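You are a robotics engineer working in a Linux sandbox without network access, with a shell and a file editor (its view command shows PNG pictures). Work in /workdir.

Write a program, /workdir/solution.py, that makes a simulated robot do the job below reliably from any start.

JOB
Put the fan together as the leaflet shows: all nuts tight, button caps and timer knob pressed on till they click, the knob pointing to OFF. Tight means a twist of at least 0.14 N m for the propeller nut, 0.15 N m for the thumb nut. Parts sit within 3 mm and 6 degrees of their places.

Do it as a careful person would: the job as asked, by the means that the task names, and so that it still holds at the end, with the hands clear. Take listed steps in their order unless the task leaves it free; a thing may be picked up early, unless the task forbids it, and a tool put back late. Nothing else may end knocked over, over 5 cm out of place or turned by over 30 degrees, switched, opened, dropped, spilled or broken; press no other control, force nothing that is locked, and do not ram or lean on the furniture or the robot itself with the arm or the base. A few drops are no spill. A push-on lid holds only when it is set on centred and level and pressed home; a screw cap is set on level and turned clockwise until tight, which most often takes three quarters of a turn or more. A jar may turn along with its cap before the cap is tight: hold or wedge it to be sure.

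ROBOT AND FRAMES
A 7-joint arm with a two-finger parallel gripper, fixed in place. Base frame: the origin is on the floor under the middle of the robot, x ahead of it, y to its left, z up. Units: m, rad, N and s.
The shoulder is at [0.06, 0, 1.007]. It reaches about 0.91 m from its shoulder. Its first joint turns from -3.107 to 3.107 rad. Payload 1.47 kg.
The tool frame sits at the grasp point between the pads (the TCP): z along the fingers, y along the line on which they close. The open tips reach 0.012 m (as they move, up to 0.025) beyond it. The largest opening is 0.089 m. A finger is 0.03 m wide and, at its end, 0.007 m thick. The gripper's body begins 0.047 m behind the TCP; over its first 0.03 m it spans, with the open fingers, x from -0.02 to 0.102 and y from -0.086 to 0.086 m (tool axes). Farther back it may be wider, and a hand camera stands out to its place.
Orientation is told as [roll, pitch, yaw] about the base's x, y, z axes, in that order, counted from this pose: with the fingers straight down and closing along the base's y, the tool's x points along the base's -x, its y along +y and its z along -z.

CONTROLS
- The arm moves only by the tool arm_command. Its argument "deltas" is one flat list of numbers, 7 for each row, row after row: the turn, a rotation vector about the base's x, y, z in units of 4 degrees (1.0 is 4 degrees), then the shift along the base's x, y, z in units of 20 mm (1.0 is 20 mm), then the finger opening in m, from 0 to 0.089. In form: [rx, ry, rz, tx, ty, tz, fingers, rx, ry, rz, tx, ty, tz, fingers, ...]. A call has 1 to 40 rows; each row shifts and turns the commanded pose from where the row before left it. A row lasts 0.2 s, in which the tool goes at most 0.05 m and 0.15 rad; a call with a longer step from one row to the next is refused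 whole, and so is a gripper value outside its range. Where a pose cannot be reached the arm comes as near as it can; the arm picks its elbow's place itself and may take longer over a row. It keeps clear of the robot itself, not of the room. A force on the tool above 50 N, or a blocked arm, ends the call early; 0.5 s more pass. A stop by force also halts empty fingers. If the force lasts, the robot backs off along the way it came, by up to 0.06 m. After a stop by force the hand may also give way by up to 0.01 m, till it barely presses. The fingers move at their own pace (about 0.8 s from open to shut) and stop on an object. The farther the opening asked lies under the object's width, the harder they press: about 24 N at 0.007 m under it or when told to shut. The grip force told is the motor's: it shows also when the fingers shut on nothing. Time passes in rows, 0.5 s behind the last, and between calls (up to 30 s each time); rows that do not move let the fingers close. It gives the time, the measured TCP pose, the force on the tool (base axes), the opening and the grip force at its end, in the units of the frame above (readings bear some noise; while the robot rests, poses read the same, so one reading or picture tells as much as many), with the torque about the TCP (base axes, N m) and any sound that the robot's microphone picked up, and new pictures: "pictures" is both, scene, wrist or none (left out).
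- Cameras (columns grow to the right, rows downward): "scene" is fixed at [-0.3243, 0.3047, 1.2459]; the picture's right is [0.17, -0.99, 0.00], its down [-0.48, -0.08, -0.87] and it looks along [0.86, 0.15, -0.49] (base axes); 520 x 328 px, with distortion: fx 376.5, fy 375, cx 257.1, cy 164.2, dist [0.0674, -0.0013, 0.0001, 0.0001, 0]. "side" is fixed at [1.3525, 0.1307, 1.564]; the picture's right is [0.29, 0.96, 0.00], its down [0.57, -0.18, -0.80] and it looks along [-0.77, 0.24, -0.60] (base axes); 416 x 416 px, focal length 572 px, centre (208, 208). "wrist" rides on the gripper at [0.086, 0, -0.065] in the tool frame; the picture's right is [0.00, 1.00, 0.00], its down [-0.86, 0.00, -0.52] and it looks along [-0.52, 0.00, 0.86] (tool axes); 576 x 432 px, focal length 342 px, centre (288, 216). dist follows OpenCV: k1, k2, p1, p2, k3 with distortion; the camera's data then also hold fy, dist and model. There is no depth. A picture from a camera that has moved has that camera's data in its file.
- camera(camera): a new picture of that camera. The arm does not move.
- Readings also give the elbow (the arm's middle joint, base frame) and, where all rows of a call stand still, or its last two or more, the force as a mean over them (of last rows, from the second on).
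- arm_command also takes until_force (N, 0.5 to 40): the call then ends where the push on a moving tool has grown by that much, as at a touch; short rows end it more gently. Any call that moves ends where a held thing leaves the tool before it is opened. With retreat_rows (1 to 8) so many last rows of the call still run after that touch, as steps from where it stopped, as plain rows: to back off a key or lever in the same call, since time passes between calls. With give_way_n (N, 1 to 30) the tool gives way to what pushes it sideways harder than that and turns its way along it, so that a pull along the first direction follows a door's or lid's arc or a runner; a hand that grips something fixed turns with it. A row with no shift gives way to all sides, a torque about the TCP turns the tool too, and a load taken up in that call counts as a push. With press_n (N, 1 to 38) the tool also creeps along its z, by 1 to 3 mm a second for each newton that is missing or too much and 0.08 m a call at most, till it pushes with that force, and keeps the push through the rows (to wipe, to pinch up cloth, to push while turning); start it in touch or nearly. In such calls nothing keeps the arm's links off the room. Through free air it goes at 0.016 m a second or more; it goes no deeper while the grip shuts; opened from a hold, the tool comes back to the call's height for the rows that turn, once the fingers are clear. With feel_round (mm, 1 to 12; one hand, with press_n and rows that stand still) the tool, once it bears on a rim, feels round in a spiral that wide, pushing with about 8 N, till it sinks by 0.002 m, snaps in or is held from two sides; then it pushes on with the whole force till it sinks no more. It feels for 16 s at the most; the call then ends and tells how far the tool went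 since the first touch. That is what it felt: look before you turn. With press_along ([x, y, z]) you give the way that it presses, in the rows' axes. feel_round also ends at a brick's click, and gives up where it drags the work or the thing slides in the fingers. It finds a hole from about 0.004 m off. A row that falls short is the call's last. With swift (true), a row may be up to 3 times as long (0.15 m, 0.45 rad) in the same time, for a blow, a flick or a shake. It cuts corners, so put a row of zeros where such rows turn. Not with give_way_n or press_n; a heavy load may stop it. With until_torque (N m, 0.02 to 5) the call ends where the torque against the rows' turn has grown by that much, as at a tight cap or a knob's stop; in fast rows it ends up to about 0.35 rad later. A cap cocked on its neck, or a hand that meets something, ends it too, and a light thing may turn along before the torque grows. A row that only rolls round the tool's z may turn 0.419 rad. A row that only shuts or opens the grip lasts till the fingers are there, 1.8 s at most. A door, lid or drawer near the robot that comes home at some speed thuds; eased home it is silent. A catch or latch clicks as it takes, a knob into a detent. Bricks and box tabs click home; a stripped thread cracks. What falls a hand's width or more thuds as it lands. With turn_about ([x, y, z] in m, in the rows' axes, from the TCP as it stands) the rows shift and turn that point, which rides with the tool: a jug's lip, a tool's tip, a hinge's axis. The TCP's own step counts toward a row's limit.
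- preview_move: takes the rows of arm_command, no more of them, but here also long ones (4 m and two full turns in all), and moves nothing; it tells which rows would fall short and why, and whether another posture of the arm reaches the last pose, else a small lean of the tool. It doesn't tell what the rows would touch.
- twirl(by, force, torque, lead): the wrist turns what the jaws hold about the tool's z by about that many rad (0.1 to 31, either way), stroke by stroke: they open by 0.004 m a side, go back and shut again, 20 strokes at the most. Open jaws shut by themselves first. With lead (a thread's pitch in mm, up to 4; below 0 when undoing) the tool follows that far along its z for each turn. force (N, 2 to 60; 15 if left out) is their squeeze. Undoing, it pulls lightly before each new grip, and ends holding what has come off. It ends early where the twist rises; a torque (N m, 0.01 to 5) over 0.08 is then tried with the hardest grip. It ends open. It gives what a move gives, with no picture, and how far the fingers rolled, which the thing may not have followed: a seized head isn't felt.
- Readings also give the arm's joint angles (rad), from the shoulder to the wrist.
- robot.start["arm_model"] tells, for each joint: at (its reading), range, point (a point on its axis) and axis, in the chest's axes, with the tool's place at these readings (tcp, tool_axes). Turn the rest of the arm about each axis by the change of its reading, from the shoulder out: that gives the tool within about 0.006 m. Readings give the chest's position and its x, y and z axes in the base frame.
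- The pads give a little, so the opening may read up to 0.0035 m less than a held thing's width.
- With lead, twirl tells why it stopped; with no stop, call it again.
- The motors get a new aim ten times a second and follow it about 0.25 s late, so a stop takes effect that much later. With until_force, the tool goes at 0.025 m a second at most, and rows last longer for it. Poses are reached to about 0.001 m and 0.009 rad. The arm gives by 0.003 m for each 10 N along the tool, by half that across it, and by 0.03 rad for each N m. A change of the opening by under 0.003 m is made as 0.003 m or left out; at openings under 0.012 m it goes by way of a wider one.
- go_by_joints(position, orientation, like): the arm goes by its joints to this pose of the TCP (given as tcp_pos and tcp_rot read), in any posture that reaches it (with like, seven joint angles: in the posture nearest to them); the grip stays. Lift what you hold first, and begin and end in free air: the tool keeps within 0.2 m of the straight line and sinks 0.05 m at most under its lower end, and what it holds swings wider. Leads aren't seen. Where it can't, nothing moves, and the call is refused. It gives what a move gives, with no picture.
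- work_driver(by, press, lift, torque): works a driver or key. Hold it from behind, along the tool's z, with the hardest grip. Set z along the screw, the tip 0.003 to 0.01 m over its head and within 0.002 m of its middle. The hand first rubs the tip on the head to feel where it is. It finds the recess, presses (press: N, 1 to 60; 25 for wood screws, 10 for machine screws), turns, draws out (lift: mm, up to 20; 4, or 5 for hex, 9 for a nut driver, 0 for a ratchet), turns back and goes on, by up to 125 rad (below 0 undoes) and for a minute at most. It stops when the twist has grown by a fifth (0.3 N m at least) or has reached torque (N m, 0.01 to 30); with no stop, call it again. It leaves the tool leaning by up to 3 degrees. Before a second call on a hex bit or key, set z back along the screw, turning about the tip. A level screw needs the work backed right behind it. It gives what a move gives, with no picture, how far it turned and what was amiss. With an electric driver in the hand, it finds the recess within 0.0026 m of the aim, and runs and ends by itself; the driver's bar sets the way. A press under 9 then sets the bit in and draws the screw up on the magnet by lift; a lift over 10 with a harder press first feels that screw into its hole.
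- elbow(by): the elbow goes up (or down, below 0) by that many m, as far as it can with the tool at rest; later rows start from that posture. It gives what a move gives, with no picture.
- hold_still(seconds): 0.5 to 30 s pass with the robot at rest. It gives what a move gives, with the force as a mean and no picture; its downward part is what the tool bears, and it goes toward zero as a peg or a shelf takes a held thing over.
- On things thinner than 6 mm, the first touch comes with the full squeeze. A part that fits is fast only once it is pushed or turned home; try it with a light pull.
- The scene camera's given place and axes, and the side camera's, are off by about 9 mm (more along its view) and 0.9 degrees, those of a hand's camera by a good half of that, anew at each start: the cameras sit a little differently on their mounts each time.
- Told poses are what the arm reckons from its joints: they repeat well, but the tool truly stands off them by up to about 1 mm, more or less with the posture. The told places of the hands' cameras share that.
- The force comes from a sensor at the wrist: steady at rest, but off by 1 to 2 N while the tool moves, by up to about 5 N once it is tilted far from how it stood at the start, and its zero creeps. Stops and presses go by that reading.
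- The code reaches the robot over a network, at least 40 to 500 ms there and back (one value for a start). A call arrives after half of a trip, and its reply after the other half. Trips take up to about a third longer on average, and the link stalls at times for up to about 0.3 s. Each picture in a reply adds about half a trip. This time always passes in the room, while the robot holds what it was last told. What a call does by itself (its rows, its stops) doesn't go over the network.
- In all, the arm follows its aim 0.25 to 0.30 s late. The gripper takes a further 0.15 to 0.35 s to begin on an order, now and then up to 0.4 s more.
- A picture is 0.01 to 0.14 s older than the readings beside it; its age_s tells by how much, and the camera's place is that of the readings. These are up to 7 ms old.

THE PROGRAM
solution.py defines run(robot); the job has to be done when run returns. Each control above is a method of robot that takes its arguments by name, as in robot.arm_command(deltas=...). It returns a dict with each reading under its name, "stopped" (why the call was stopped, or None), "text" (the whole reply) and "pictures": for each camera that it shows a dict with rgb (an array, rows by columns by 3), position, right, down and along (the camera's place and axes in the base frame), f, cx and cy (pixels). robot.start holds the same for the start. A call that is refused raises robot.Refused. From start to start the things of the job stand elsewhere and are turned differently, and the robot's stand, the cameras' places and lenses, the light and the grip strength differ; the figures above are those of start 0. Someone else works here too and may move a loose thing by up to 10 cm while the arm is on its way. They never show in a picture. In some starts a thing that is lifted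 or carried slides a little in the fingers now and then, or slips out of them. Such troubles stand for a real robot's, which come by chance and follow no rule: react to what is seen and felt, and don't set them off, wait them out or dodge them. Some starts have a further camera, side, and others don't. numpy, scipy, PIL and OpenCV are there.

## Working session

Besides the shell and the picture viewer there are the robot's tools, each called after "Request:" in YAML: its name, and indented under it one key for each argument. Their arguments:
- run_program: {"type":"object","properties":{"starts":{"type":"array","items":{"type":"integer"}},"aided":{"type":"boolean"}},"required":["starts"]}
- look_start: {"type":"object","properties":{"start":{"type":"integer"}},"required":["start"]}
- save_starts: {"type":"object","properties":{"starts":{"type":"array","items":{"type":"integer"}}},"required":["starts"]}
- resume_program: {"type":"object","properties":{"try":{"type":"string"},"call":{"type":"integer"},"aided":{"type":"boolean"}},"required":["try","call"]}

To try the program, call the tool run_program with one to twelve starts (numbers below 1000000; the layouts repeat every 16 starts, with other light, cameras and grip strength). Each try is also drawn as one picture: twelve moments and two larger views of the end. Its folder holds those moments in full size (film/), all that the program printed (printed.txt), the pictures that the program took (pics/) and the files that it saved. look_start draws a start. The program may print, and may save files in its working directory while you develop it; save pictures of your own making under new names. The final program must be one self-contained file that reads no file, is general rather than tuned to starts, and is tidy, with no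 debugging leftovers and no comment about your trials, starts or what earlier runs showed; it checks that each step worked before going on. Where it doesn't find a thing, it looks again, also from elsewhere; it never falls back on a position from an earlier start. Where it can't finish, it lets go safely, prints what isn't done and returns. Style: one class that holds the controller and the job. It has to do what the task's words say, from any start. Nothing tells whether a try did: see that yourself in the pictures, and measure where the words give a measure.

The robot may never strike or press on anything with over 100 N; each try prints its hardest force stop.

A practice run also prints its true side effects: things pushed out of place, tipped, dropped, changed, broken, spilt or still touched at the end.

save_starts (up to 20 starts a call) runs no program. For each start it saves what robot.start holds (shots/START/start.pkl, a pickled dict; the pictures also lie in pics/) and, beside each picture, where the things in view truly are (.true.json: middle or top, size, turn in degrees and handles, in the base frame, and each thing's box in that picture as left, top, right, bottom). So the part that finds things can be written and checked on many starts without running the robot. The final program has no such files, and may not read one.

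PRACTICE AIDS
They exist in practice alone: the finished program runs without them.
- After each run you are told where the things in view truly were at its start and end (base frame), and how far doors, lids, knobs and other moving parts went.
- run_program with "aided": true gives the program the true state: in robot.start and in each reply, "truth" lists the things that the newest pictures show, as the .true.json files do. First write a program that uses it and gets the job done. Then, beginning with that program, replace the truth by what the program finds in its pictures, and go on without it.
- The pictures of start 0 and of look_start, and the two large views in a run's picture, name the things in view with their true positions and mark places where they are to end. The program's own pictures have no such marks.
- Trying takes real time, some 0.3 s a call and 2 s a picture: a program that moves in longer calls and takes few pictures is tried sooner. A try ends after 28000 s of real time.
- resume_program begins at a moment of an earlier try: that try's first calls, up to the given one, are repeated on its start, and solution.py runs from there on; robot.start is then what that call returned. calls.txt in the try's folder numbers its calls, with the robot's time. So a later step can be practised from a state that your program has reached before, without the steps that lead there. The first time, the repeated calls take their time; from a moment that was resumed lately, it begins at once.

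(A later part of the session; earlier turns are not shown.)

View /workdir/tmp/a.png

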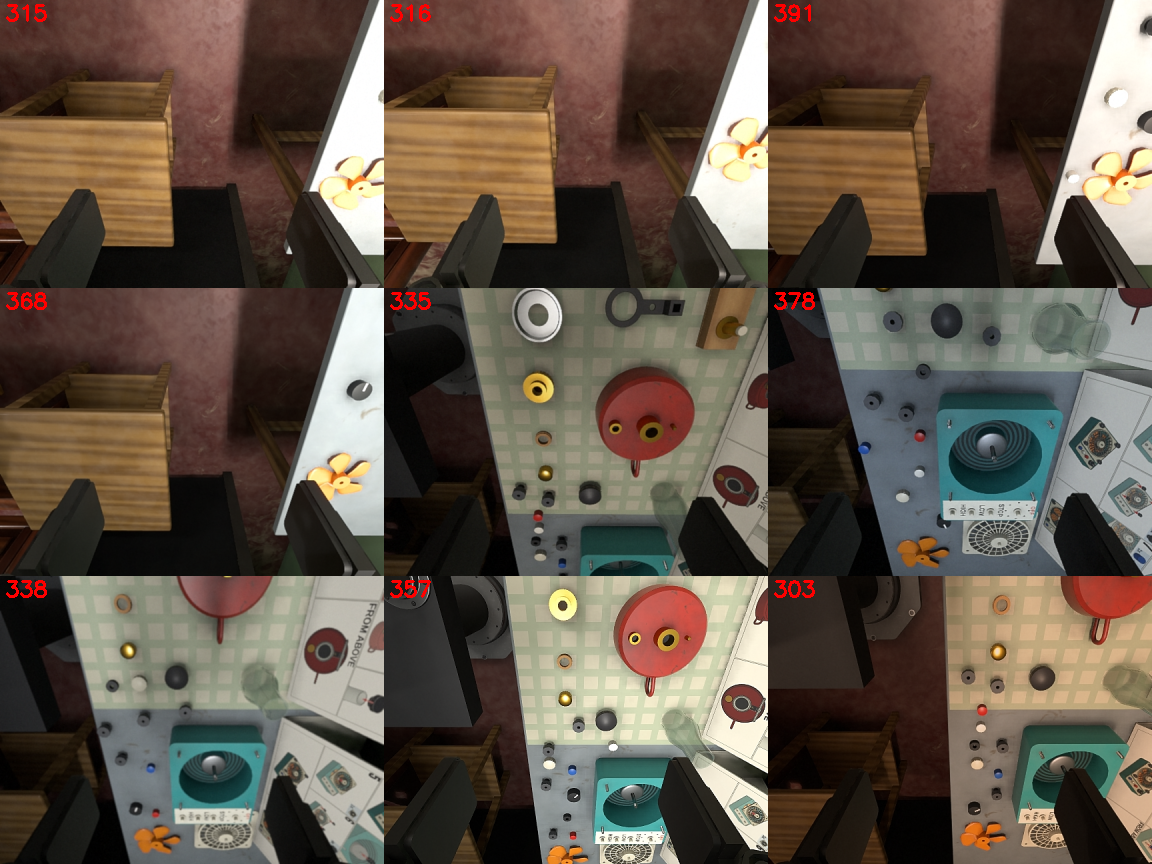

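Request:
run_program:
  starts: [243,303,378,372,335,357,383,311,338,385,322,394]

```text
start 243: the program ran to its end; ended at 687 s after 282 calls; force stops 0; side effects: none; picture: runs/062_start243/film.png
truly, at the start (base frame, m): shaft spacer middle [0.355, 0.431, 0.745], turned -101.0 degrees; orange propeller middle [0.633, 0.423, 0.75], turned -28.0 degrees; front grille middle [0.55, 0.613, 0.757], turned 0.0 degrees; propeller nut middle [0.247, 0.431, 0.748], turned 151.0 degrees; thumb nut middle [0.405, 0.388, 0.751], turned 177.0 degrees; thumb nut middle [0.308, 0.436, 0.751], turned 79.0 degrees; thumb nut middle [0.177, 0.411, 0.751], turned -118.0 degrees; thumb nut middle [0.11, 0.428, 0.751], turned -155.0 degrees; red button cap middle [0.292, 0.378, 0.747], turned 9.0 degrees; white button cap middle [0.465, 0.345, 0.747], turned 119.0 degrees; blue button cap middle [0.252, 0.382, 0.747], turned 78.0 degrees; timer knob middle [0.496, 0.415, 0.749], turned 18.0 degrees; fan housing middle [0.313, 0.565, 0.781], turned 0.0 degrees
truly, at the end (base frame, m): shaft spacer middle [0.284, 0.565, 0.773], turned -112.0 degrees; orange propeller middle [0.285, 0.567, 0.788], turned 1.0 degrees; front grille middle [0.284, 0.566, 0.823], turned 0.0 degrees; propeller nut middle [0.284, 0.565, 0.806], turned -42.0 degrees; thumb nut middle [0.405, 0.388, 0.751], turned 177.0 degrees; thumb nut middle [0.354, 0.493, 0.826], turned -7.0 degrees; thumb nut middle [0.212, 0.494, 0.821], turned -21.0 degrees; thumb nut middle [0.355, 0.635, 0.821], turned -99.0 degrees; red button cap middle [0.292, 0.378, 0.747], turned 9.0 degrees; white button cap middle [0.465, 0.345, 0.747], turned 119.0 degrees; blue button cap middle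 [0.252, 0.382, 0.747], turned 78.0 degrees; timer knob middle [0.496, 0.415, 0.749], turned 18.0 degrees; fan housing middle [0.311, 0.564, 0.781], turned 0.0 degrees; glass chimney middle [0.095, 0.63, 0.802], turned 0.0 degrees; smoke cap middle [0.09, 0.49, 0.754], turned 0.0 degrees; leaflet middle [0.383, 0.795, 0.873], turned 0.0 degrees
Not done: thumb nut, thumb nut, blue cap, white cap, red cap, knob - stopped in row 1: the arm was blocked (arm near the robot's body); the commanded pose is now the measured one
done 6 sim 686.4 real 1081

start 303: the program ran to its end; ended at 1135 s after 430 calls; force stops 0; side effects: none; picture: runs/062_start303/film.png
truly, at the start (base frame, m): shaft spacer middle [0.295, 0.426, 0.745], turned 27.0 degrees; orange propeller middle [0.628, 0.462, 0.75], turned -10.0 degrees; front grille middle [0.6, 0.663, 0.757], turned 0.0 degrees; propeller nut middle [0.345, 0.433, 0.748], turned 136.0 degrees; thumb nut middle [0.136, 0.41, 0.751], turned 161.0 degrees; thumb nut middle [0.439, 0.484, 0.751], turned 98.0 degrees; thumb nut middle [0.153, 0.462, 0.751], turned -155.0 degrees; thumb nut middle [0.291, 0.484, 0.751], turned 23.0 degrees; red button cap middle [0.207, 0.438, 0.747], turned 96.0 degrees; white button cap middle [0.246, 0.437, 0.747], turned -113.0 degrees; blue button cap middle [0.377, 0.483, 0.747], turned 97.0 degrees; timer knob middle [0.5, 0.431, 0.749], turned 32.0 degrees; filler cap middle [0.095, 0.46, 0.748], turned 0.0 degrees; cork seal middle [0.025, 0.46, 0.744], turned 0.0 degrees; smoke cap middle [0.14, 0.54, 0.754], turned 0.0 degrees; burner collar middle [-0.065, 0.46, 0.753], turned 0.0 degrees
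truly, at the end (base frame, m): shaft spacer middle [0.336, 0.616, 0.773], turned 54.0 degrees; orange propeller middle [0.336, 0.618, 0.788], turned 17.0 degrees; front grille middle [0.336, 0.616, 0.823], turned -1.0 degrees; propeller nut middle [0.335, 0.616, 0.806], turned -45.0 degrees; thumb nut middle [0.406, 0.544, 0.821], turned -119.0 degrees; thumb nut middle [0.265, 0.687, 0.821], turned 114.0 degrees; thumb nut middle [0.407, 0.686, 0.821], turned -159.0 degrees; thumb nut middle [0.264, 0.545, 0.821], turned 124.0 degrees; red button cap middle [0.452, 0.617, 0.816], turned 88.0 degrees; white button cap middle [0.451, 0.582, 0.816], turned -68.0 degrees; blue button cap middle [0.451, 0.547, 0.816], turned 43.0 degrees; timer knob middle [0.452, 0.667, 0.818], turned 0.0 degrees; fan housing middle [0.363, 0.616, 0.781], turned 0.0 degrees; leaflet middle [0.449, 0.849, 0.873], turned 1.0 degrees; glass chimney middle [0.145, 0.68, 0.802], turned 0.0 degrees; smoke cap middle [0.14, 0.54, 0.754], turned 0.0 degrees
done 12 sim 1134.7 real 1680

start 378: the program ran to its end; ended at 1064 s after 400 calls; force stops 0; side effects: none; picture: runs/062_start378/film.png
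truly, at the start (base frame, m): shaft spacer middle [0.161, 0.452, 0.745], turned 89.0 degrees; orange propeller middle [0.637, 0.418, 0.75], turned 80.0 degrees; front grille middle [0.559, 0.605, 0.757], turned -1.0 degrees; propeller nut middle [0.427, 0.39, 0.748], turned -7.0 degrees; thumb nut middle [0.228, 0.421, 0.751], turned -170.0 degrees; thumb nut middle [0.207, 0.37, 0.751], turned 73.0 degrees; thumb nut middle [0.108, 0.551, 0.751], turned -146.0 degrees; thumb nut middle [0.091, 0.419, 0.751], turned -54.0 degrees; red button cap middle [0.275, 0.439, 0.747], turned -145.0 degrees; white button cap middle [0.358, 0.431, 0.747], turned -77.0 degrees; blue button cap middle [0.303, 0.335, 0.747], turned -99.0 degrees; timer knob middle [0.504, 0.475, 0.749], turned -70.0 degrees; glass chimney middle [0.095, 0.63, 0.802], turned 0.0 degrees; smoke cap middle [0.09, 0.49, 0.754], turned 0.0 degrees; filler cap middle [0.045, 0.41, 0.748], turned 0.0 degrees; fan housing middle [0.313, 0.565, 0.781], turned 0.0 degrees
truly, at the end (base frame, m): shaft spacer middle [0.285, 0.565, 0.773], turned 79.0 degrees; orange propeller middle [0.283, 0.565, 0.788], turned 112.0 degrees; front grille middle [0.284, 0.565, 0.823], turned -1.0 degrees; propeller nut middle [0.285, 0.565, 0.806], turned -177.0 degrees; thumb nut middle [0.357, 0.635, 0.821], turned -89.0 degrees; thumb nut middle [0.355, 0.493, 0.821], turned 162.0 degrees; thumb nut middle [0.215, 0.636, 0.821], turned -22.0 degrees; thumb nut middle [0.213, 0.494, 0.821], turned 64.0 degrees; red button cap middle [0.401, 0.566, 0.816], turned -174.0 degrees; white button cap middle [0.401, 0.531, 0.816], turned 68.0 degrees; blue button cap middle [0.4, 0.496, 0.816], turned -109.0 degrees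; timer knob middle [0.401, 0.616, 0.818], turned -1.0 degrees; fan housing middle [0.312, 0.565, 0.781], turned -1.0 degrees; leaflet middle [0.366, 0.795, 0.873], turned 0.0 degrees; glass chimney middle [0.095, 0.63, 0.802], turned 0.0 degrees; smoke cap middle [0.09, 0.49, 0.754], turned 0.0 degrees
done 12 sim 1063.2 real 1545

start 372: the program ran to its end; ended at 1141 s after 426 calls; force stops 0; side effects: none; picture: runs/062_start372/film.png
truly, at the start (base frame, m): shaft spacer middle [0.275, 0.415, 0.745], turned -131.0 degrees; orange propeller middle [0.573, 0.472, 0.75], turned 93.0 degrees; front grille middle [0.5, 0.663, 0.757], turned 0.0 degrees; propeller nut middle [0.353, 0.472, 0.748], turned 16.0 degrees; thumb nut middle [0.103, 0.602, 0.751], turned -130.0 degrees; thumb nut middle [0.048, 0.431, 0.751], turned -150.0 degrees; thumb nut middle [0.264, 0.47, 0.751], turned -19.0 degrees; thumb nut middle [0.123, 0.417, 0.751], turned 62.0 degrees; red button cap middle [0.2, 0.421, 0.747], turned 169.0 degrees; white button cap middle [0.406, 0.391, 0.747], turned -161.0 degrees; blue button cap middle [0.158, 0.475, 0.747], turned 10.0 degrees; timer knob middle [0.448, 0.465, 0.749], turned 139.0 degrees; smoke cap middle [0.04, 0.54, 0.754], turned 0.0 degrees; fan housing middle [0.263, 0.615, 0.781], turned 0.0 degrees; filler cap middle [-0.005, 0.46, 0.748], turned 0.0 degrees; glass chimney middle [0.045, 0.68, 0.802], turned 0.0 degrees
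truly, at the end (base frame, m): shaft spacer middle [0.235, 0.615, 0.773], turned -121.0 degrees; orange propeller middle [0.233, 0.614, 0.788], turned 124.0 degrees; front grille middle [0.235, 0.615, 0.823], turned 0.0 degrees; propeller nut middle [0.236, 0.614, 0.806], turned -142.0 degrees; thumb nut middle [0.164, 0.543, 0.821], turned -109.0 degrees; thumb nut middle [0.307, 0.685, 0.821], turned -154.0 degrees; thumb nut middle [0.165, 0.685, 0.821], turned 67.0 degrees; thumb nut middle [0.306, 0.543, 0.821], turned 147.0 degrees; red button cap middle [0.352, 0.616, 0.816], turned -180.0 degrees; white button cap middle [0.352, 0.581, 0.816], turned -132.0 degrees; blue button cap middle [0.351, 0.546, 0.816], turned -1.0 degrees; timer knob middle [0.352, 0.666, 0.818], turned -2.0 degrees; fan housing middle [0.263, 0.614, 0.781], turned 0.0 degrees; leaflet middle [0.335, 0.844, 0.873], turned 0.0 degrees; glass chimney middle [0.045, 0.68, 0.802], turned 0.0 degrees; smoke cap middle [0.04, 0.54, 0.754], turned 0.0 degrees
done 12 sim 1140.3 real 1751

start 335: the program ran to its end; ended at 1176 s after 439 calls; force stops 0; side effects: none; picture: runs/062_start335/film.png
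truly, at the start (base frame, m): shaft spacer middle [0.295, 0.426, 0.745], turned 27.0 degrees; orange propeller middle [0.628, 0.462, 0.75], turned -10.0 degrees; front grille middle [0.6, 0.663, 0.757], turned 0.0 degrees; propeller nut middle [0.345, 0.433, 0.748], turned 136.0 degrees; thumb nut middle [0.136, 0.41, 0.751], turned 161.0 degrees; thumb nut middle [0.439, 0.484, 0.751], turned 98.0 degrees; thumb nut middle [0.153, 0.462, 0.751], turned -155.0 degrees; thumb nut middle [0.291, 0.484, 0.751], turned 23.0 degrees; red button cap middle [0.207, 0.438, 0.747], turned 96.0 degrees; white button cap middle [0.246, 0.437, 0.747], turned -113.0 degrees; blue button cap middle [0.377, 0.483, 0.747], turned 97.0 degrees; timer knob middle [0.5, 0.431, 0.749], turned 32.0 degrees; burner collar middle [-0.065, 0.46, 0.753], turned 0.0 degrees; lamp tank middle [-0.006, 0.61, 0.773], turned 0.0 degrees; chimney holder middle [-0.155, 0.465, 0.747], turned 0.0 degrees; reflector bracket middle [-0.165, 0.59, 0.753], turned 0.0 degrees
truly, at the end (base frame, m): shaft spacer middle [0.336, 0.616, 0.773], turned 53.0 degrees; orange propeller middle [0.336, 0.619, 0.788], turned 17.0 degrees; front grille middle [0.335, 0.617, 0.823], turned 0.0 degrees; propeller nut middle [0.335, 0.616, 0.806], turned -67.0 degrees; thumb nut middle [0.406, 0.545, 0.821], turned -120.0 degrees; thumb nut middle [0.264, 0.688, 0.821], turned 111.0 degrees; thumb nut middle [0.406, 0.687, 0.821], turned -149.0 degrees; thumb nut middle [0.264, 0.546, 0.821], turned 124.0 degrees; red button cap middle [0.451, 0.618, 0.816], turned 88.0 degrees; white button cap middle [0.451, 0.583, 0.816], turned 143.0 degrees; blue button cap middle [0.451, 0.548, 0.816], turned 77.0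 degrees; timer knob middle [0.451, 0.668, 0.818], turned 0.0 degrees; fan housing middle [0.363, 0.616, 0.781], turned 0.0 degrees; leaflet middle [0.449, 0.849, 0.873], turned 1.0 degrees; glass chimney middle [0.145, 0.68, 0.802], turned 0.0 degrees; smoke cap middle [0.14, 0.54, 0.754], turned 0.0 degrees
done 12 sim 1176.2 real 1776

start 357: the program ran to its end; ended at 269 s after 160 calls; force stops 0; side effects: none; picture: runs/062_start357/film.png
truly, at the start (base frame, m): shaft spacer middle [0.456, 0.408, 0.745], turned -2.0 degrees; orange propeller middle [0.66, 0.403, 0.75], turned -80.0 degrees; front grille middle [0.615, 0.591, 0.757], turned 3.0 degrees; propeller nut middle [0.259, 0.371, 0.748], turned 14.0 degrees; thumb nut middle [0.151, 0.436, 0.751], turned 107.0 degrees; thumb nut middle [0.32, 0.36, 0.751], turned -86.0 degrees; thumb nut middle [0.52, 0.367, 0.751], turned -50.0 degrees; thumb nut middle [0.213, 0.372, 0.751], turned 172.0 degrees; red button cap middle [0.537, 0.423, 0.747], turned 114.0 degrees; white button cap middle [0.207, 0.51, 0.747], turned 84.0 degrees; blue button cap middle [0.279, 0.422, 0.747], turned 118.0 degrees; timer knob middle [0.363, 0.426, 0.749], turned 52.0 degrees; burner collar middle [-0.065, 0.41, 0.753], turned 0.0 degrees; cork seal middle [0.025, 0.41, 0.744], turned 0.0 degrees; lamp tank middle [-0.006, 0.56, 0.773], turned 0.0 degrees; filler cap middle [0.095, 0.41, 0.748], turned 0.0 degrees
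truly, at the end (base frame, m): shaft spacer middle [0.335, 0.565, 0.773], turned 16.0 degrees; orange propeller middle [0.361, 0.554, 0.816], turned -49.0 degrees; front grille middle [0.615, 0.591, 0.757], turned 3.0 degrees; propeller nut middle [0.259, 0.371, 0.748], turned 14.0 degrees; thumb nut middle [0.151, 0.436, 0.751], turned 107.0 degrees; thumb nut middle [0.32, 0.36, 0.751], turned -86.0 degrees; thumb nut middle [0.52, 0.367, 0.751], turned -50.0 degrees; thumb nut middle [0.213, 0.372, 0.751], turned 172.0 degrees; red button cap middle [0.537, 0.423, 0.747], turned 114.0 degrees; white button cap middle [0.207, 0.51, 0.747], turned 84.0 degrees; blue button cap middle [0.279, 0.422, 0.747], turned 118.0 degrees; timer knob middle [0.363, 0.426, 0.749], turned 52.0 degrees; fan housing middle [0.363, 0.565, 0.781], turned 0.0 degrees; smoke cap middle [0.14, 0.49, 0.754], turned 0.0 degrees; glass chimney middle [0.145, 0.63, 0.802], turned 0.0 degrees; filler cap middle [0.095, 0.41, 0.748], turned 0.0 degrees
stopped in row 10: the held thing left the tool; the commanded pose is now the measured one
the propeller was not found
the propeller was not found
the propeller was not found
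the propeller was not found
the propeller was not found
Not done: propeller, propeller nut, grille, thumb nut, thumb nut, thumb nut, thumb nut, blue cap, white cap, red cap, knob - the propeller is not home
done 1 sim 269.0 real 322

start 383: the program ran to its end; ended at 1145 s after 431 calls; force stops 0; side effects: none; picture: runs/062_start383/film.png
truly, at the start (base frame, m): shaft spacer middle [0.295, 0.426, 0.745], turned 27.0 degrees; orange propeller middle [0.628, 0.462, 0.75], turned -10.0 degrees; front grille middle [0.6, 0.663, 0.757], turned 0.0 degrees; propeller nut middle [0.345, 0.433, 0.748], turned 136.0 degrees; thumb nut middle [0.136, 0.41, 0.751], turned 161.0 degrees; thumb nut middle [0.439, 0.484, 0.751], turned 98.0 degrees; thumb nut middle [0.153, 0.462, 0.751], turned -155.0 degrees; thumb nut middle [0.291, 0.484, 0.751], turned 23.0 degrees; red button cap middle [0.207, 0.438, 0.747], turned 96.0 degrees; white button cap middle [0.246, 0.437, 0.747], turned -113.0 degrees; blue button cap middle [0.377, 0.483, 0.747], turned 97.0 degrees; timer knob middle [0.5, 0.431, 0.749], turned 32.0 degrees; burner collar middle [-0.065, 0.46, 0.753], turned 0.0 degrees; chimney holder middle [-0.155, 0.465, 0.747], turned 0.0 degrees; cork seal middle [0.025, 0.46, 0.744], turned 0.0 degrees; filler cap middle [0.095, 0.46, 0.748], turned 0.0 degrees
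truly, at the end (base frame, m): shaft spacer middle [0.334, 0.615, 0.773], turned 55.0 degrees; orange propeller middle [0.334, 0.617, 0.788], turned 16.0 degrees; front grille middle [0.334, 0.616, 0.823], turned 0.0 degrees; propeller nut middle [0.333, 0.615, 0.806], turned -48.0 degrees; thumb nut middle [0.262, 0.687, 0.821], turned 172.0 degrees; thumb nut middle [0.404, 0.544, 0.821], turned 180.0 degrees; thumb nut middle [0.404, 0.686, 0.821], turned -154.0 degrees; thumb nut middle [0.262, 0.545, 0.821], turned 124.0 degrees; red button cap middle [0.449, 0.617, 0.816], turned 93.0 degrees; white button cap middle [0.449, 0.582, 0.816], turned -71.0 degrees; blue button cap middle [0.449, 0.547, 0.816], turned -174.0 degrees; timer knob middle [0.449, 0.667, 0.818], turned 0.0 degrees; fan housing middle [0.361, 0.615, 0.781], turned 0.0 degrees; leaflet middle [0.449, 0.849, 0.873], turned 1.0 degrees; glass chimney middle [0.145, 0.68, 0.802], turned 0.0 degrees; smoke cap middle [0.14, 0.54, 0.754], turned 0.0 degrees
done 12 sim 1145.0 real 1761

start 311: the program ran to its end; ended at 1082 s after 396 calls; force stops 0; side effects: none; picture: runs/062_start311/film.png
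truly, at the start (base frame, m): shaft spacer middle [0.192, 0.488, 0.745], turned 169.0 degrees; orange propeller middle [0.63, 0.429, 0.75], turned 1.0 degrees; front grille middle [0.595, 0.606, 0.757], turned -3.0 degrees; propeller nut middle [0.474, 0.362, 0.748], turned 142.0 degrees; thumb nut middle [0.227, 0.353, 0.751], turned 170.0 degrees; thumb nut middle [0.267, 0.415, 0.751], turned 71.0 degrees; thumb nut middle [0.378, 0.375, 0.751], turned 13.0 degrees; thumb nut middle [0.327, 0.344, 0.751], turned -41.0 degrees; red button cap middle [0.394, 0.425, 0.747], turned 150.0 degrees; white button cap middle [0.624, 0.335, 0.747], turned 107.0 degrees; blue button cap middle [0.182, 0.388, 0.747], turned -56.0 degrees; timer knob middle [0.513, 0.431, 0.749], turned 115.0 degrees; cork seal middle [0.025, 0.41, 0.744], turned 0.0 degrees; burner collar middle [-0.065, 0.41, 0.753], turned 0.0 degrees; filler cap middle [0.095, 0.41, 0.748], turned 0.0 degrees; smoke cap middle [0.14, 0.49, 0.754], turned 0.0 degrees
truly, at the end (base frame, m): shaft spacer middle [0.335, 0.567, 0.773], turned -156.0 degrees; orange propeller middle [0.334, 0.569, 0.788], turned 28.0 degrees; front grille middle [0.334, 0.567, 0.823], turned 0.0 degrees; propeller nut middle [0.334, 0.567, 0.806], turned -28.0 degrees; thumb nut middle [0.264, 0.638, 0.821], turned -83.0 degrees; thumb nut middle [0.405, 0.495, 0.821], turned 163.0 degrees; thumb nut middle [0.406, 0.637, 0.821], turned 45.0 degrees; thumb nut middle [0.263, 0.496, 0.821], turned 77.0 degrees; red button cap middle [0.45, 0.568, 0.816], turned 113.0 degrees; white button cap middle [0.45, 0.533, 0.816], turned 153.0 degrees; blue button cap middle [0.45, 0.498, 0.816], turned -114.0 degrees; timer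 knob middle [0.45, 0.618, 0.818], turned 1.0 degrees; fan housing middle [0.362, 0.567, 0.781], turned 0.0 degrees; leaflet middle [0.435, 0.794, 0.873], turned 0.0 degrees; glass chimney middle [0.145, 0.63, 0.802], turned 0.0 degrees; smoke cap middle [0.14, 0.49, 0.754], turned 0.0 degrees
done 12 sim 1081.2 real 1621

start 338: the program ran to its end; ended at 1179 s after 417 calls; force stops 0; side effects: none; picture: runs/062_start338/film.png
truly, at the start (base frame, m): shaft spacer middle [0.06, 0.371, 0.745], turned 87.0 degrees; orange propeller middle [0.542, 0.419, 0.75], turned 80.0 degrees; front grille middle [0.5, 0.613, 0.757], turned 0.0 degrees; propeller nut middle [0.054, 0.422, 0.748], turned 26.0 degrees; thumb nut middle [0.152, 0.342, 0.751], turned -89.0 degrees; thumb nut middle [0.107, 0.505, 0.751], turned 101.0 degrees; thumb nut middle [0.126, 0.424, 0.751], turned 158.0 degrees; thumb nut middle [0.228, 0.364, 0.751], turned -6.0 degrees; red button cap middle [0.418, 0.424, 0.747], turned 156.0 degrees; white button cap middle [0.433, 0.49, 0.747], turned 14.0 degrees; blue button cap middle [0.259, 0.425, 0.747], turned 22.0 degrees; timer knob middle [0.398, 0.374, 0.749], turned 71.0 degrees; glass chimney middle [0.045, 0.63, 0.802], turned 0.0 degrees; smoke cap middle [0.04, 0.49, 0.754], turned 0.0 degrees; lamp tank middle [-0.106, 0.56, 0.773], turned 0.0 degrees; filler cap middle [-0.005, 0.41, 0.748], turned 0.0 degrees
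truly, at the end (base frame, m): shaft spacer middle [0.235, 0.569, 0.773], turned 69.0 degrees; orange propeller middle [0.233, 0.569, 0.788], turned 111.0 degrees; front grille middle [0.235, 0.569, 0.823], turned -1.0 degrees; propeller nut middle [0.235, 0.569, 0.806], turned 175.0 degrees; thumb nut middle [0.307, 0.639, 0.821], turned 15.0 degrees; thumb nut middle [0.165, 0.641, 0.821], turned 151.0 degrees; thumb nut middle [0.163, 0.499, 0.821], turned -101.0 degrees; thumb nut middle [0.305, 0.497, 0.821], turned 98.0 degrees; red button cap middle [0.351, 0.569, 0.816], turned -176.0 degrees; white button cap middle [0.351, 0.534, 0.816], turned 52.0 degrees; blue button cap middle [0.35, 0.499, 0.816], turned 17.0 degrees; timer knob middle [0.352, 0.619, 0.818], turned -1.0 degrees; fan housing middle [0.263, 0.569, 0.781], turned -1.0 degrees; leaflet middle [0.335, 0.794, 0.873], turned 0.0 degrees; glass chimney middle [0.045, 0.63, 0.802], turned 0.0 degrees; smoke cap middle [0.04, 0.49, 0.754], turned 0.0 degrees
done 12 sim 1178.0 real 1644

start 385: the program ran to its end; ended at 1390 s after 443 calls; force stops 0; side effects: none; picture: runs/062_start385/film.png
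truly, at the start (base frame, m): shaft spacer middle [0.262, 0.456, 0.745], turned -172.0 degrees; orange propeller middle [0.638, 0.484, 0.75], turned -105.0 degrees; front grille middle [0.554, 0.686, 0.757], turned 2.0 degrees; propeller nut middle [0.093, 0.481, 0.748], turned -150.0 degrees; thumb nut middle [0.509, 0.467, 0.751], turned -148.0 degrees; thumb nut middle [0.139, 0.65, 0.751], turned 141.0 degrees; thumb nut middle [0.355, 0.439, 0.751], turned 80.0 degrees; thumb nut middle [0.169, 0.508, 0.751], turned -109.0 degrees; red button cap middle [0.283, 0.537, 0.747], turned 9.0 degrees; white button cap middle [0.468, 0.556, 0.747], turned 17.0 degrees; blue button cap middle [0.15, 0.583, 0.747], turned 166.0 degrees; timer knob middle [0.397, 0.514, 0.749], turned -111.0 degrees; filler cap middle [0.045, 0.51, 0.748], turned 0.0 degrees; cork seal middle [-0.025, 0.51, 0.744], turned 0.0 degrees; smoke cap middle [0.09, 0.59, 0.754], turned 0.0 degrees; burner collar middle [-0.115, 0.51, 0.753], turned 0.0 degrees
truly, at the end (base frame, m): shaft spacer middle [0.285, 0.664, 0.773], turned -170.0 degrees; orange propeller middle [0.287, 0.663, 0.788], turned -75.0 degrees; front grille middle [0.285, 0.664, 0.823], turned 0.0 degrees; propeller nut middle [0.285, 0.663, 0.806], turned -6.0 degrees; thumb nut middle [0.356, 0.592, 0.821], turned -30.0 degrees; thumb nut middle [0.356, 0.734, 0.821], turned 149.0 degrees; thumb nut middle [0.214, 0.735, 0.821], turned 103.0 degrees; thumb nut middle [0.214, 0.593, 0.821], turned -12.0 degrees; red button cap middle [0.401, 0.665, 0.816], turned 5.0 degrees; white button cap middle [0.401, 0.63, 0.816], turned -4.0 degrees; blue button cap middle [0.401, 0.595, 0.816], turned 162.0 degrees;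 timer knob middle [0.401, 0.715, 0.818], turned -1.0 degrees; fan housing middle [0.312, 0.663, 0.781], turned 0.0 degrees; leaflet middle [0.385, 0.894, 0.873], turned 0.0 degrees; glass chimney middle [0.095, 0.73, 0.802], turned 0.0 degrees; smoke cap middle [0.09, 0.59, 0.754], turned 0.0 degrees
done 12 sim 1389.2 real 1985

start 322: the program ran to its end; ended at 960 s after 400 calls; force stops 0; side effects: none; picture: runs/062_start322/film.png
truly, at the start (base frame, m): shaft spacer middle [0.06, 0.371, 0.745], turned 87.0 degrees; orange propeller middle [0.542, 0.419, 0.75], turned 80.0 degrees; front grille middle [0.5, 0.613, 0.757], turned 0.0 degrees; propeller nut middle [0.054, 0.422, 0.748], turned 26.0 degrees; thumb nut middle [0.152, 0.342, 0.751], turned -89.0 degrees; thumb nut middle [0.107, 0.505, 0.751], turned 101.0 degrees; thumb nut middle [0.126, 0.424, 0.751], turned 158.0 degrees; thumb nut middle [0.228, 0.364, 0.751], turned -6.0 degrees; red button cap middle [0.418, 0.424, 0.747], turned 156.0 degrees; white button cap middle [0.433, 0.49, 0.747], turned 14.0 degrees; blue button cap middle [0.259, 0.425, 0.747], turned 22.0 degrees; timer knob middle [0.398, 0.374, 0.749], turned 71.0 degrees; fan housing middle [0.263, 0.565, 0.781], turned 0.0 degrees
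truly, at the end (base frame, m): shaft spacer middle [0.236, 0.563, 0.773], turned 70.0 degrees; orange propeller middle [0.234, 0.563, 0.788], turned 111.0 degrees; front grille middle [0.237, 0.563, 0.823], turned 1.0 degrees; propeller nut middle [0.236, 0.562, 0.806], turned 175.0 degrees; thumb nut middle [0.308, 0.492, 0.821], turned 5.0 degrees; thumb nut middle [0.307, 0.634, 0.821], turned 106.0 degrees; thumb nut middle [0.166, 0.491, 0.821], turned -110.0 degrees; thumb nut middle [0.165, 0.633, 0.821], turned 112.0 degrees; red button cap middle [0.352, 0.565, 0.816], turned -180.0 degrees; white button cap middle [0.353, 0.53, 0.816], turned 57.0 degrees; blue button cap middle [0.353, 0.495, 0.816], turned -18.0 degrees; timer knob middle [0.352, 0.615, 0.818], turned 0.0 degrees; fan housing middle [0.264, 0.562, 0.781], turned 0.0 degrees; leaflet middle [0.335, 0.794, 0.873], turned 0.0 degrees; glass chimney middle [0.045, 0.63, 0.802], turned 0.0 degrees; smoke cap middle [0.04, 0.49, 0.754], turned 0.0 degrees
done 12 sim 960.2 real 1470

start 394: the program ran to its end; ended at 986 s after 398 calls; force stops 0; side effects: none; picture: runs/062_start394/film.png
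truly, at the start (base frame, m): shaft spacer middle [0.161, 0.452, 0.745], turned 89.0 degrees; orange propeller middle [0.637, 0.418, 0.75], turned 80.0 degrees; front grille middle [0.559, 0.605, 0.757], turned -1.0 degrees; propeller nut middle [0.427, 0.39, 0.748], turned -7.0 degrees; thumb nut middle [0.228, 0.421, 0.751], turned -170.0 degrees; thumb nut middle [0.207, 0.37, 0.751], turned 73.0 degrees; thumb nut middle [0.108, 0.551, 0.751], turned -146.0 degrees; thumb nut middle [0.091, 0.419, 0.751], turned -54.0 degrees; red button cap middle [0.275, 0.439, 0.747], turned -145.0 degrees; white button cap middle [0.358, 0.431, 0.747], turned -77.0 degrees; blue button cap middle [0.303, 0.335, 0.747], turned -99.0 degrees; timer knob middle [0.504, 0.475, 0.749], turned -70.0 degrees; filler cap middle [0.045, 0.41, 0.748], turned 0.0 degrees; smoke cap middle [0.09, 0.49, 0.754], turned 0.0 degrees; cork seal middle [-0.025, 0.41, 0.744], turned 0.0 degrees; burner collar middle [-0.115, 0.41, 0.753], turned 0.0 degrees
truly, at the end (base frame, m): shaft spacer middle [0.285, 0.567, 0.773], turned 80.0 degrees; orange propeller middle [0.282, 0.567, 0.788], turned 112.0 degrees; front grille middle [0.284, 0.567, 0.823], turned 0.0 degrees; propeller nut middle [0.284, 0.567, 0.806], turned 177.0 degrees; thumb nut middle [0.355, 0.496, 0.821], turned -84.0 degrees; thumb nut middle [0.214, 0.638, 0.821], turned 180.0 degrees; thumb nut middle [0.356, 0.638, 0.821], turned -84.0 degrees; thumb nut middle [0.213, 0.496, 0.821], turned 64.0 degrees; red button cap middle [0.4, 0.568, 0.816], turned -173.0 degrees; white button cap middle [0.4, 0.533, 0.816], turned 64.0 degrees; blue button cap middle [0.4, 0.498, 0.816], turned -71.0 degrees; timer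 knob middle [0.401, 0.618, 0.818], turned 0.0 degrees; fan housing middle [0.312, 0.567, 0.781], turned 0.0 degrees; leaflet middle [0.366, 0.795, 0.873], turned 0.0 degrees; glass chimney middle [0.095, 0.63, 0.802], turned 0.0 degrees; smoke cap middle [0.09, 0.49, 0.754], turned 0.0 degrees
done 12 sim 986.0 real 1524
```

```bash
cd /workdir; tail -22 runs/062_start243/log.txt | cut -c1-300; echo; grep -n -A8 "<< pick  None {'kind': 'propeller'" runs/062_start357/log.txt | cut -c1-240; grep -c "blocked" runs/0[56]*/log.txt | grep -v ":0"
```

```text
<< start_thread  None 
  #271 676.3 2  p [0.3543, 0.4932, 0.8514] r [0.005, 0.284, -2.07] F [0.1, 0.2, -0.2] T 0.0 op 0.0365 0.0 J [-1.03, -1.86, 1.22, 1.98, 1.93, 1.8, -0.78]  
>> inspect ['thumb nut(0.071,-0.071)'] t 676.3
  #272 677.5 2  p [0.3542, 0.493, 0.9126] r [-0.004, 0.284, -2.072] F [0.2, 0.2, -0.4] T 0.0 op 0.0365 0.0 J [-1.06, -1.7, 1.15, 1.92, 1.79, 1.82, -0.8]  
  #273 679.2 4  p [0.3157, 0.4979, 0.9173] r [-0.002, 0.387, -2.087] F [0.2, 0.4, -0.1] T 0.0 op 0.0365 0.2 J [-1.03, -2.0, 0.99, 2.09, 2.03, 1.98, -0.68]  out of reach, approached as far as the arm can: row 2 (row 2: the arm would meet the robot's body; short by 0.028 m and 0.07 rad)
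  #274 680.1 3  p [0.3155, 0.4987, 0.9173] r [-0.002, 0.386, -2.089] F [0.2, 0.3, -0.1] T 0.01 op 0.0365 0.1 J [-1.03, -1.99, 0.99, 2.08, 2.03, 1.98, -0.67]  out of reach, approached as far as the arm can: row 1 (row 1: the arm would meet the robot's body; short by 0.029 m and 0.07 rad)
  #275 681.3 6  p [0.3114, 0.4989, 0.918] r [0.002, 0.403, -2.033] F [0.3, 0.1, -0.2] T 0.01 op 0.0365 0.0 J [-1.01, -2.0, 1.0, 2.11, 2.05, 1.98, -0.73]  out of reach, approached as far as the arm can: row 2 (row 2: the arm would meet the robot's body; short by 0.024 m and 0.087 rad)
  #276 picture
<< track_housing  False [0.284, 0.5665, 0.8049, -0.0074] mount   shares [0.33, 0.63, 0.49, 0.52, 0.54]
>> check_housing [] t 681.3
  #277 682.7 3  p [0.3081, 0.5064, 0.9197] r [-0.002, 0.435, -2.026] F [0.0, 0.3, -0.3] T 0.0 op 0.0365 0.1 J [-1.0, -2.02, 0.99, 2.12, 2.09, 1.97, -0.71]  out of reach, approached as far as the arm can: row 1 (row 1: the arm would meet the robot's body; short by 0.009 m and 0.035 rad)
  #278 683.7 3  p [0.3071, 0.5073, 0.9195] r [0.002, 0.442, -2.026] F [0.3, 0.3, -0.2] T 0.01 op 0.0365 0.1 J [-1.0, -2.02, 0.99, 2.12, 2.09, 1.96, -0.7]  out of reach, approached as far as the arm can: row 1 (row 1: the arm would meet the robot's body; short by 0.012 m and 0.052 rad)
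  #279 684.9 5  p [0.3071, 0.5075, 0.9197] r [0.0, 0.443, -2.018] F [0.1, 0.5, -0.3] T -0.01 op 0.0365 0.0 J [-1.0, -2.02, 1.0, 2.12, 2.09, 1.96, -0.71]  out of reach, approached as far as the arm can: row 2 (row 2: the arm would meet the robot's body; short by 0.013 m and 0.052 rad)
  #280 picture
<< track_housing  False [0.284, 0.5665, 0.8049, -0.0074] mount   shares [0.49, 0.52, 0.54, 0.54, 0.54]
>> find_housing [] t 684.9
  #281 picture
  #282 686.4 4  p [0.307, 0.5075, 0.9196] r [0.002, 0.443, -2.018] F [0.0, 0.4, -0.2] T -0.01 op 0.0365 0.0 J [-1.0, -2.02, 1.0, 2.12, 2.09, 1.96, -0.71] STOP stopped in row 1: the arm was blocked (arm near the robot's  
!! find_housing stopped in row 1: the arm was blocked (arm near the robot's body); the commanded pose is now the measured one
!! check_housing stopped in row 1: the arm was blocked (arm near the robot's body); the commanded pose is now the measured one
!! inspect stopped in row 1: the arm was blocked (arm near the robot's body); the commanded pose is now the measured one
!! do_step stopped in row 1: the arm was blocked (arm near the robot's body); the commanded pose is now the measured one

79:<< pick  None {'kind': 'propeller', 'offset': [-0.0043, 0.0, -0.0393], 'lean': 0.1, 'turn': -0.5942}
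80-  #50 94.3 10  p [0.3352, 0.5649, 0.9255] r [-0.003, 0.101, -2.025] F [-0.2, 0.1, -0.1] T -0.01 op 0.0249 0.1 J [1.54, 0.56, -0.55, 1.51, 0.33, 1.06, -0.19] STOP stopped in row 10: the held thing left the tool; the command 
81-  #51 96.1 2  p [0.3354, 0.5649, 0.9256] r [-0.003, 0.101, -2.025] F [-0.2, 0.2, -0.1] T -0.01 op 0.0481 0.1 J [1.54, 0.56, -0.55, 1.51, 0.33, 1.06, -0.19]  
82->> inspect ['propeller(0,0)'] t 96.1
83-  #52 97.9 5  p [0.3992, 0.4893, 0.8957] r [-0.003, 0.548, -2.024] F [0.0, 0.3, -0.1] T 0.0 op 0.0481 0.0 J [1.37, 0.27, -0.39, 2.15, 0.68, 0.24, -0.71]  
84-  #53 picture
85-<< track_housing  True [0.3355, 0.5652, 0.8059, -0.001] mount   shares [0.51, 1.0, 0.94, 0.92, 0.92]
86-<< height_on_place  None  shares [0.92, 0.11, 0.12, 0.1, 0.1]
87-  #54 99.3 1  p [0.3985, 0.49, 0.9145] r [-0.002, 0.546, -2.023] F [-0.1, 0.3, 0.0] T -0.01 op 0.0481 0.1 J [1.41, 0.24, -0.43, 2.14, 0.59, 0.28, -0.64]  
runs/050_start201/log.txt:1
runs/050_start206/log.txt:1
runs/053_start217/log.txt:1
runs/055_start226/log.txt:1
runs/062_start243/log.txt:7
runs/062_start322/log.txt:1
```

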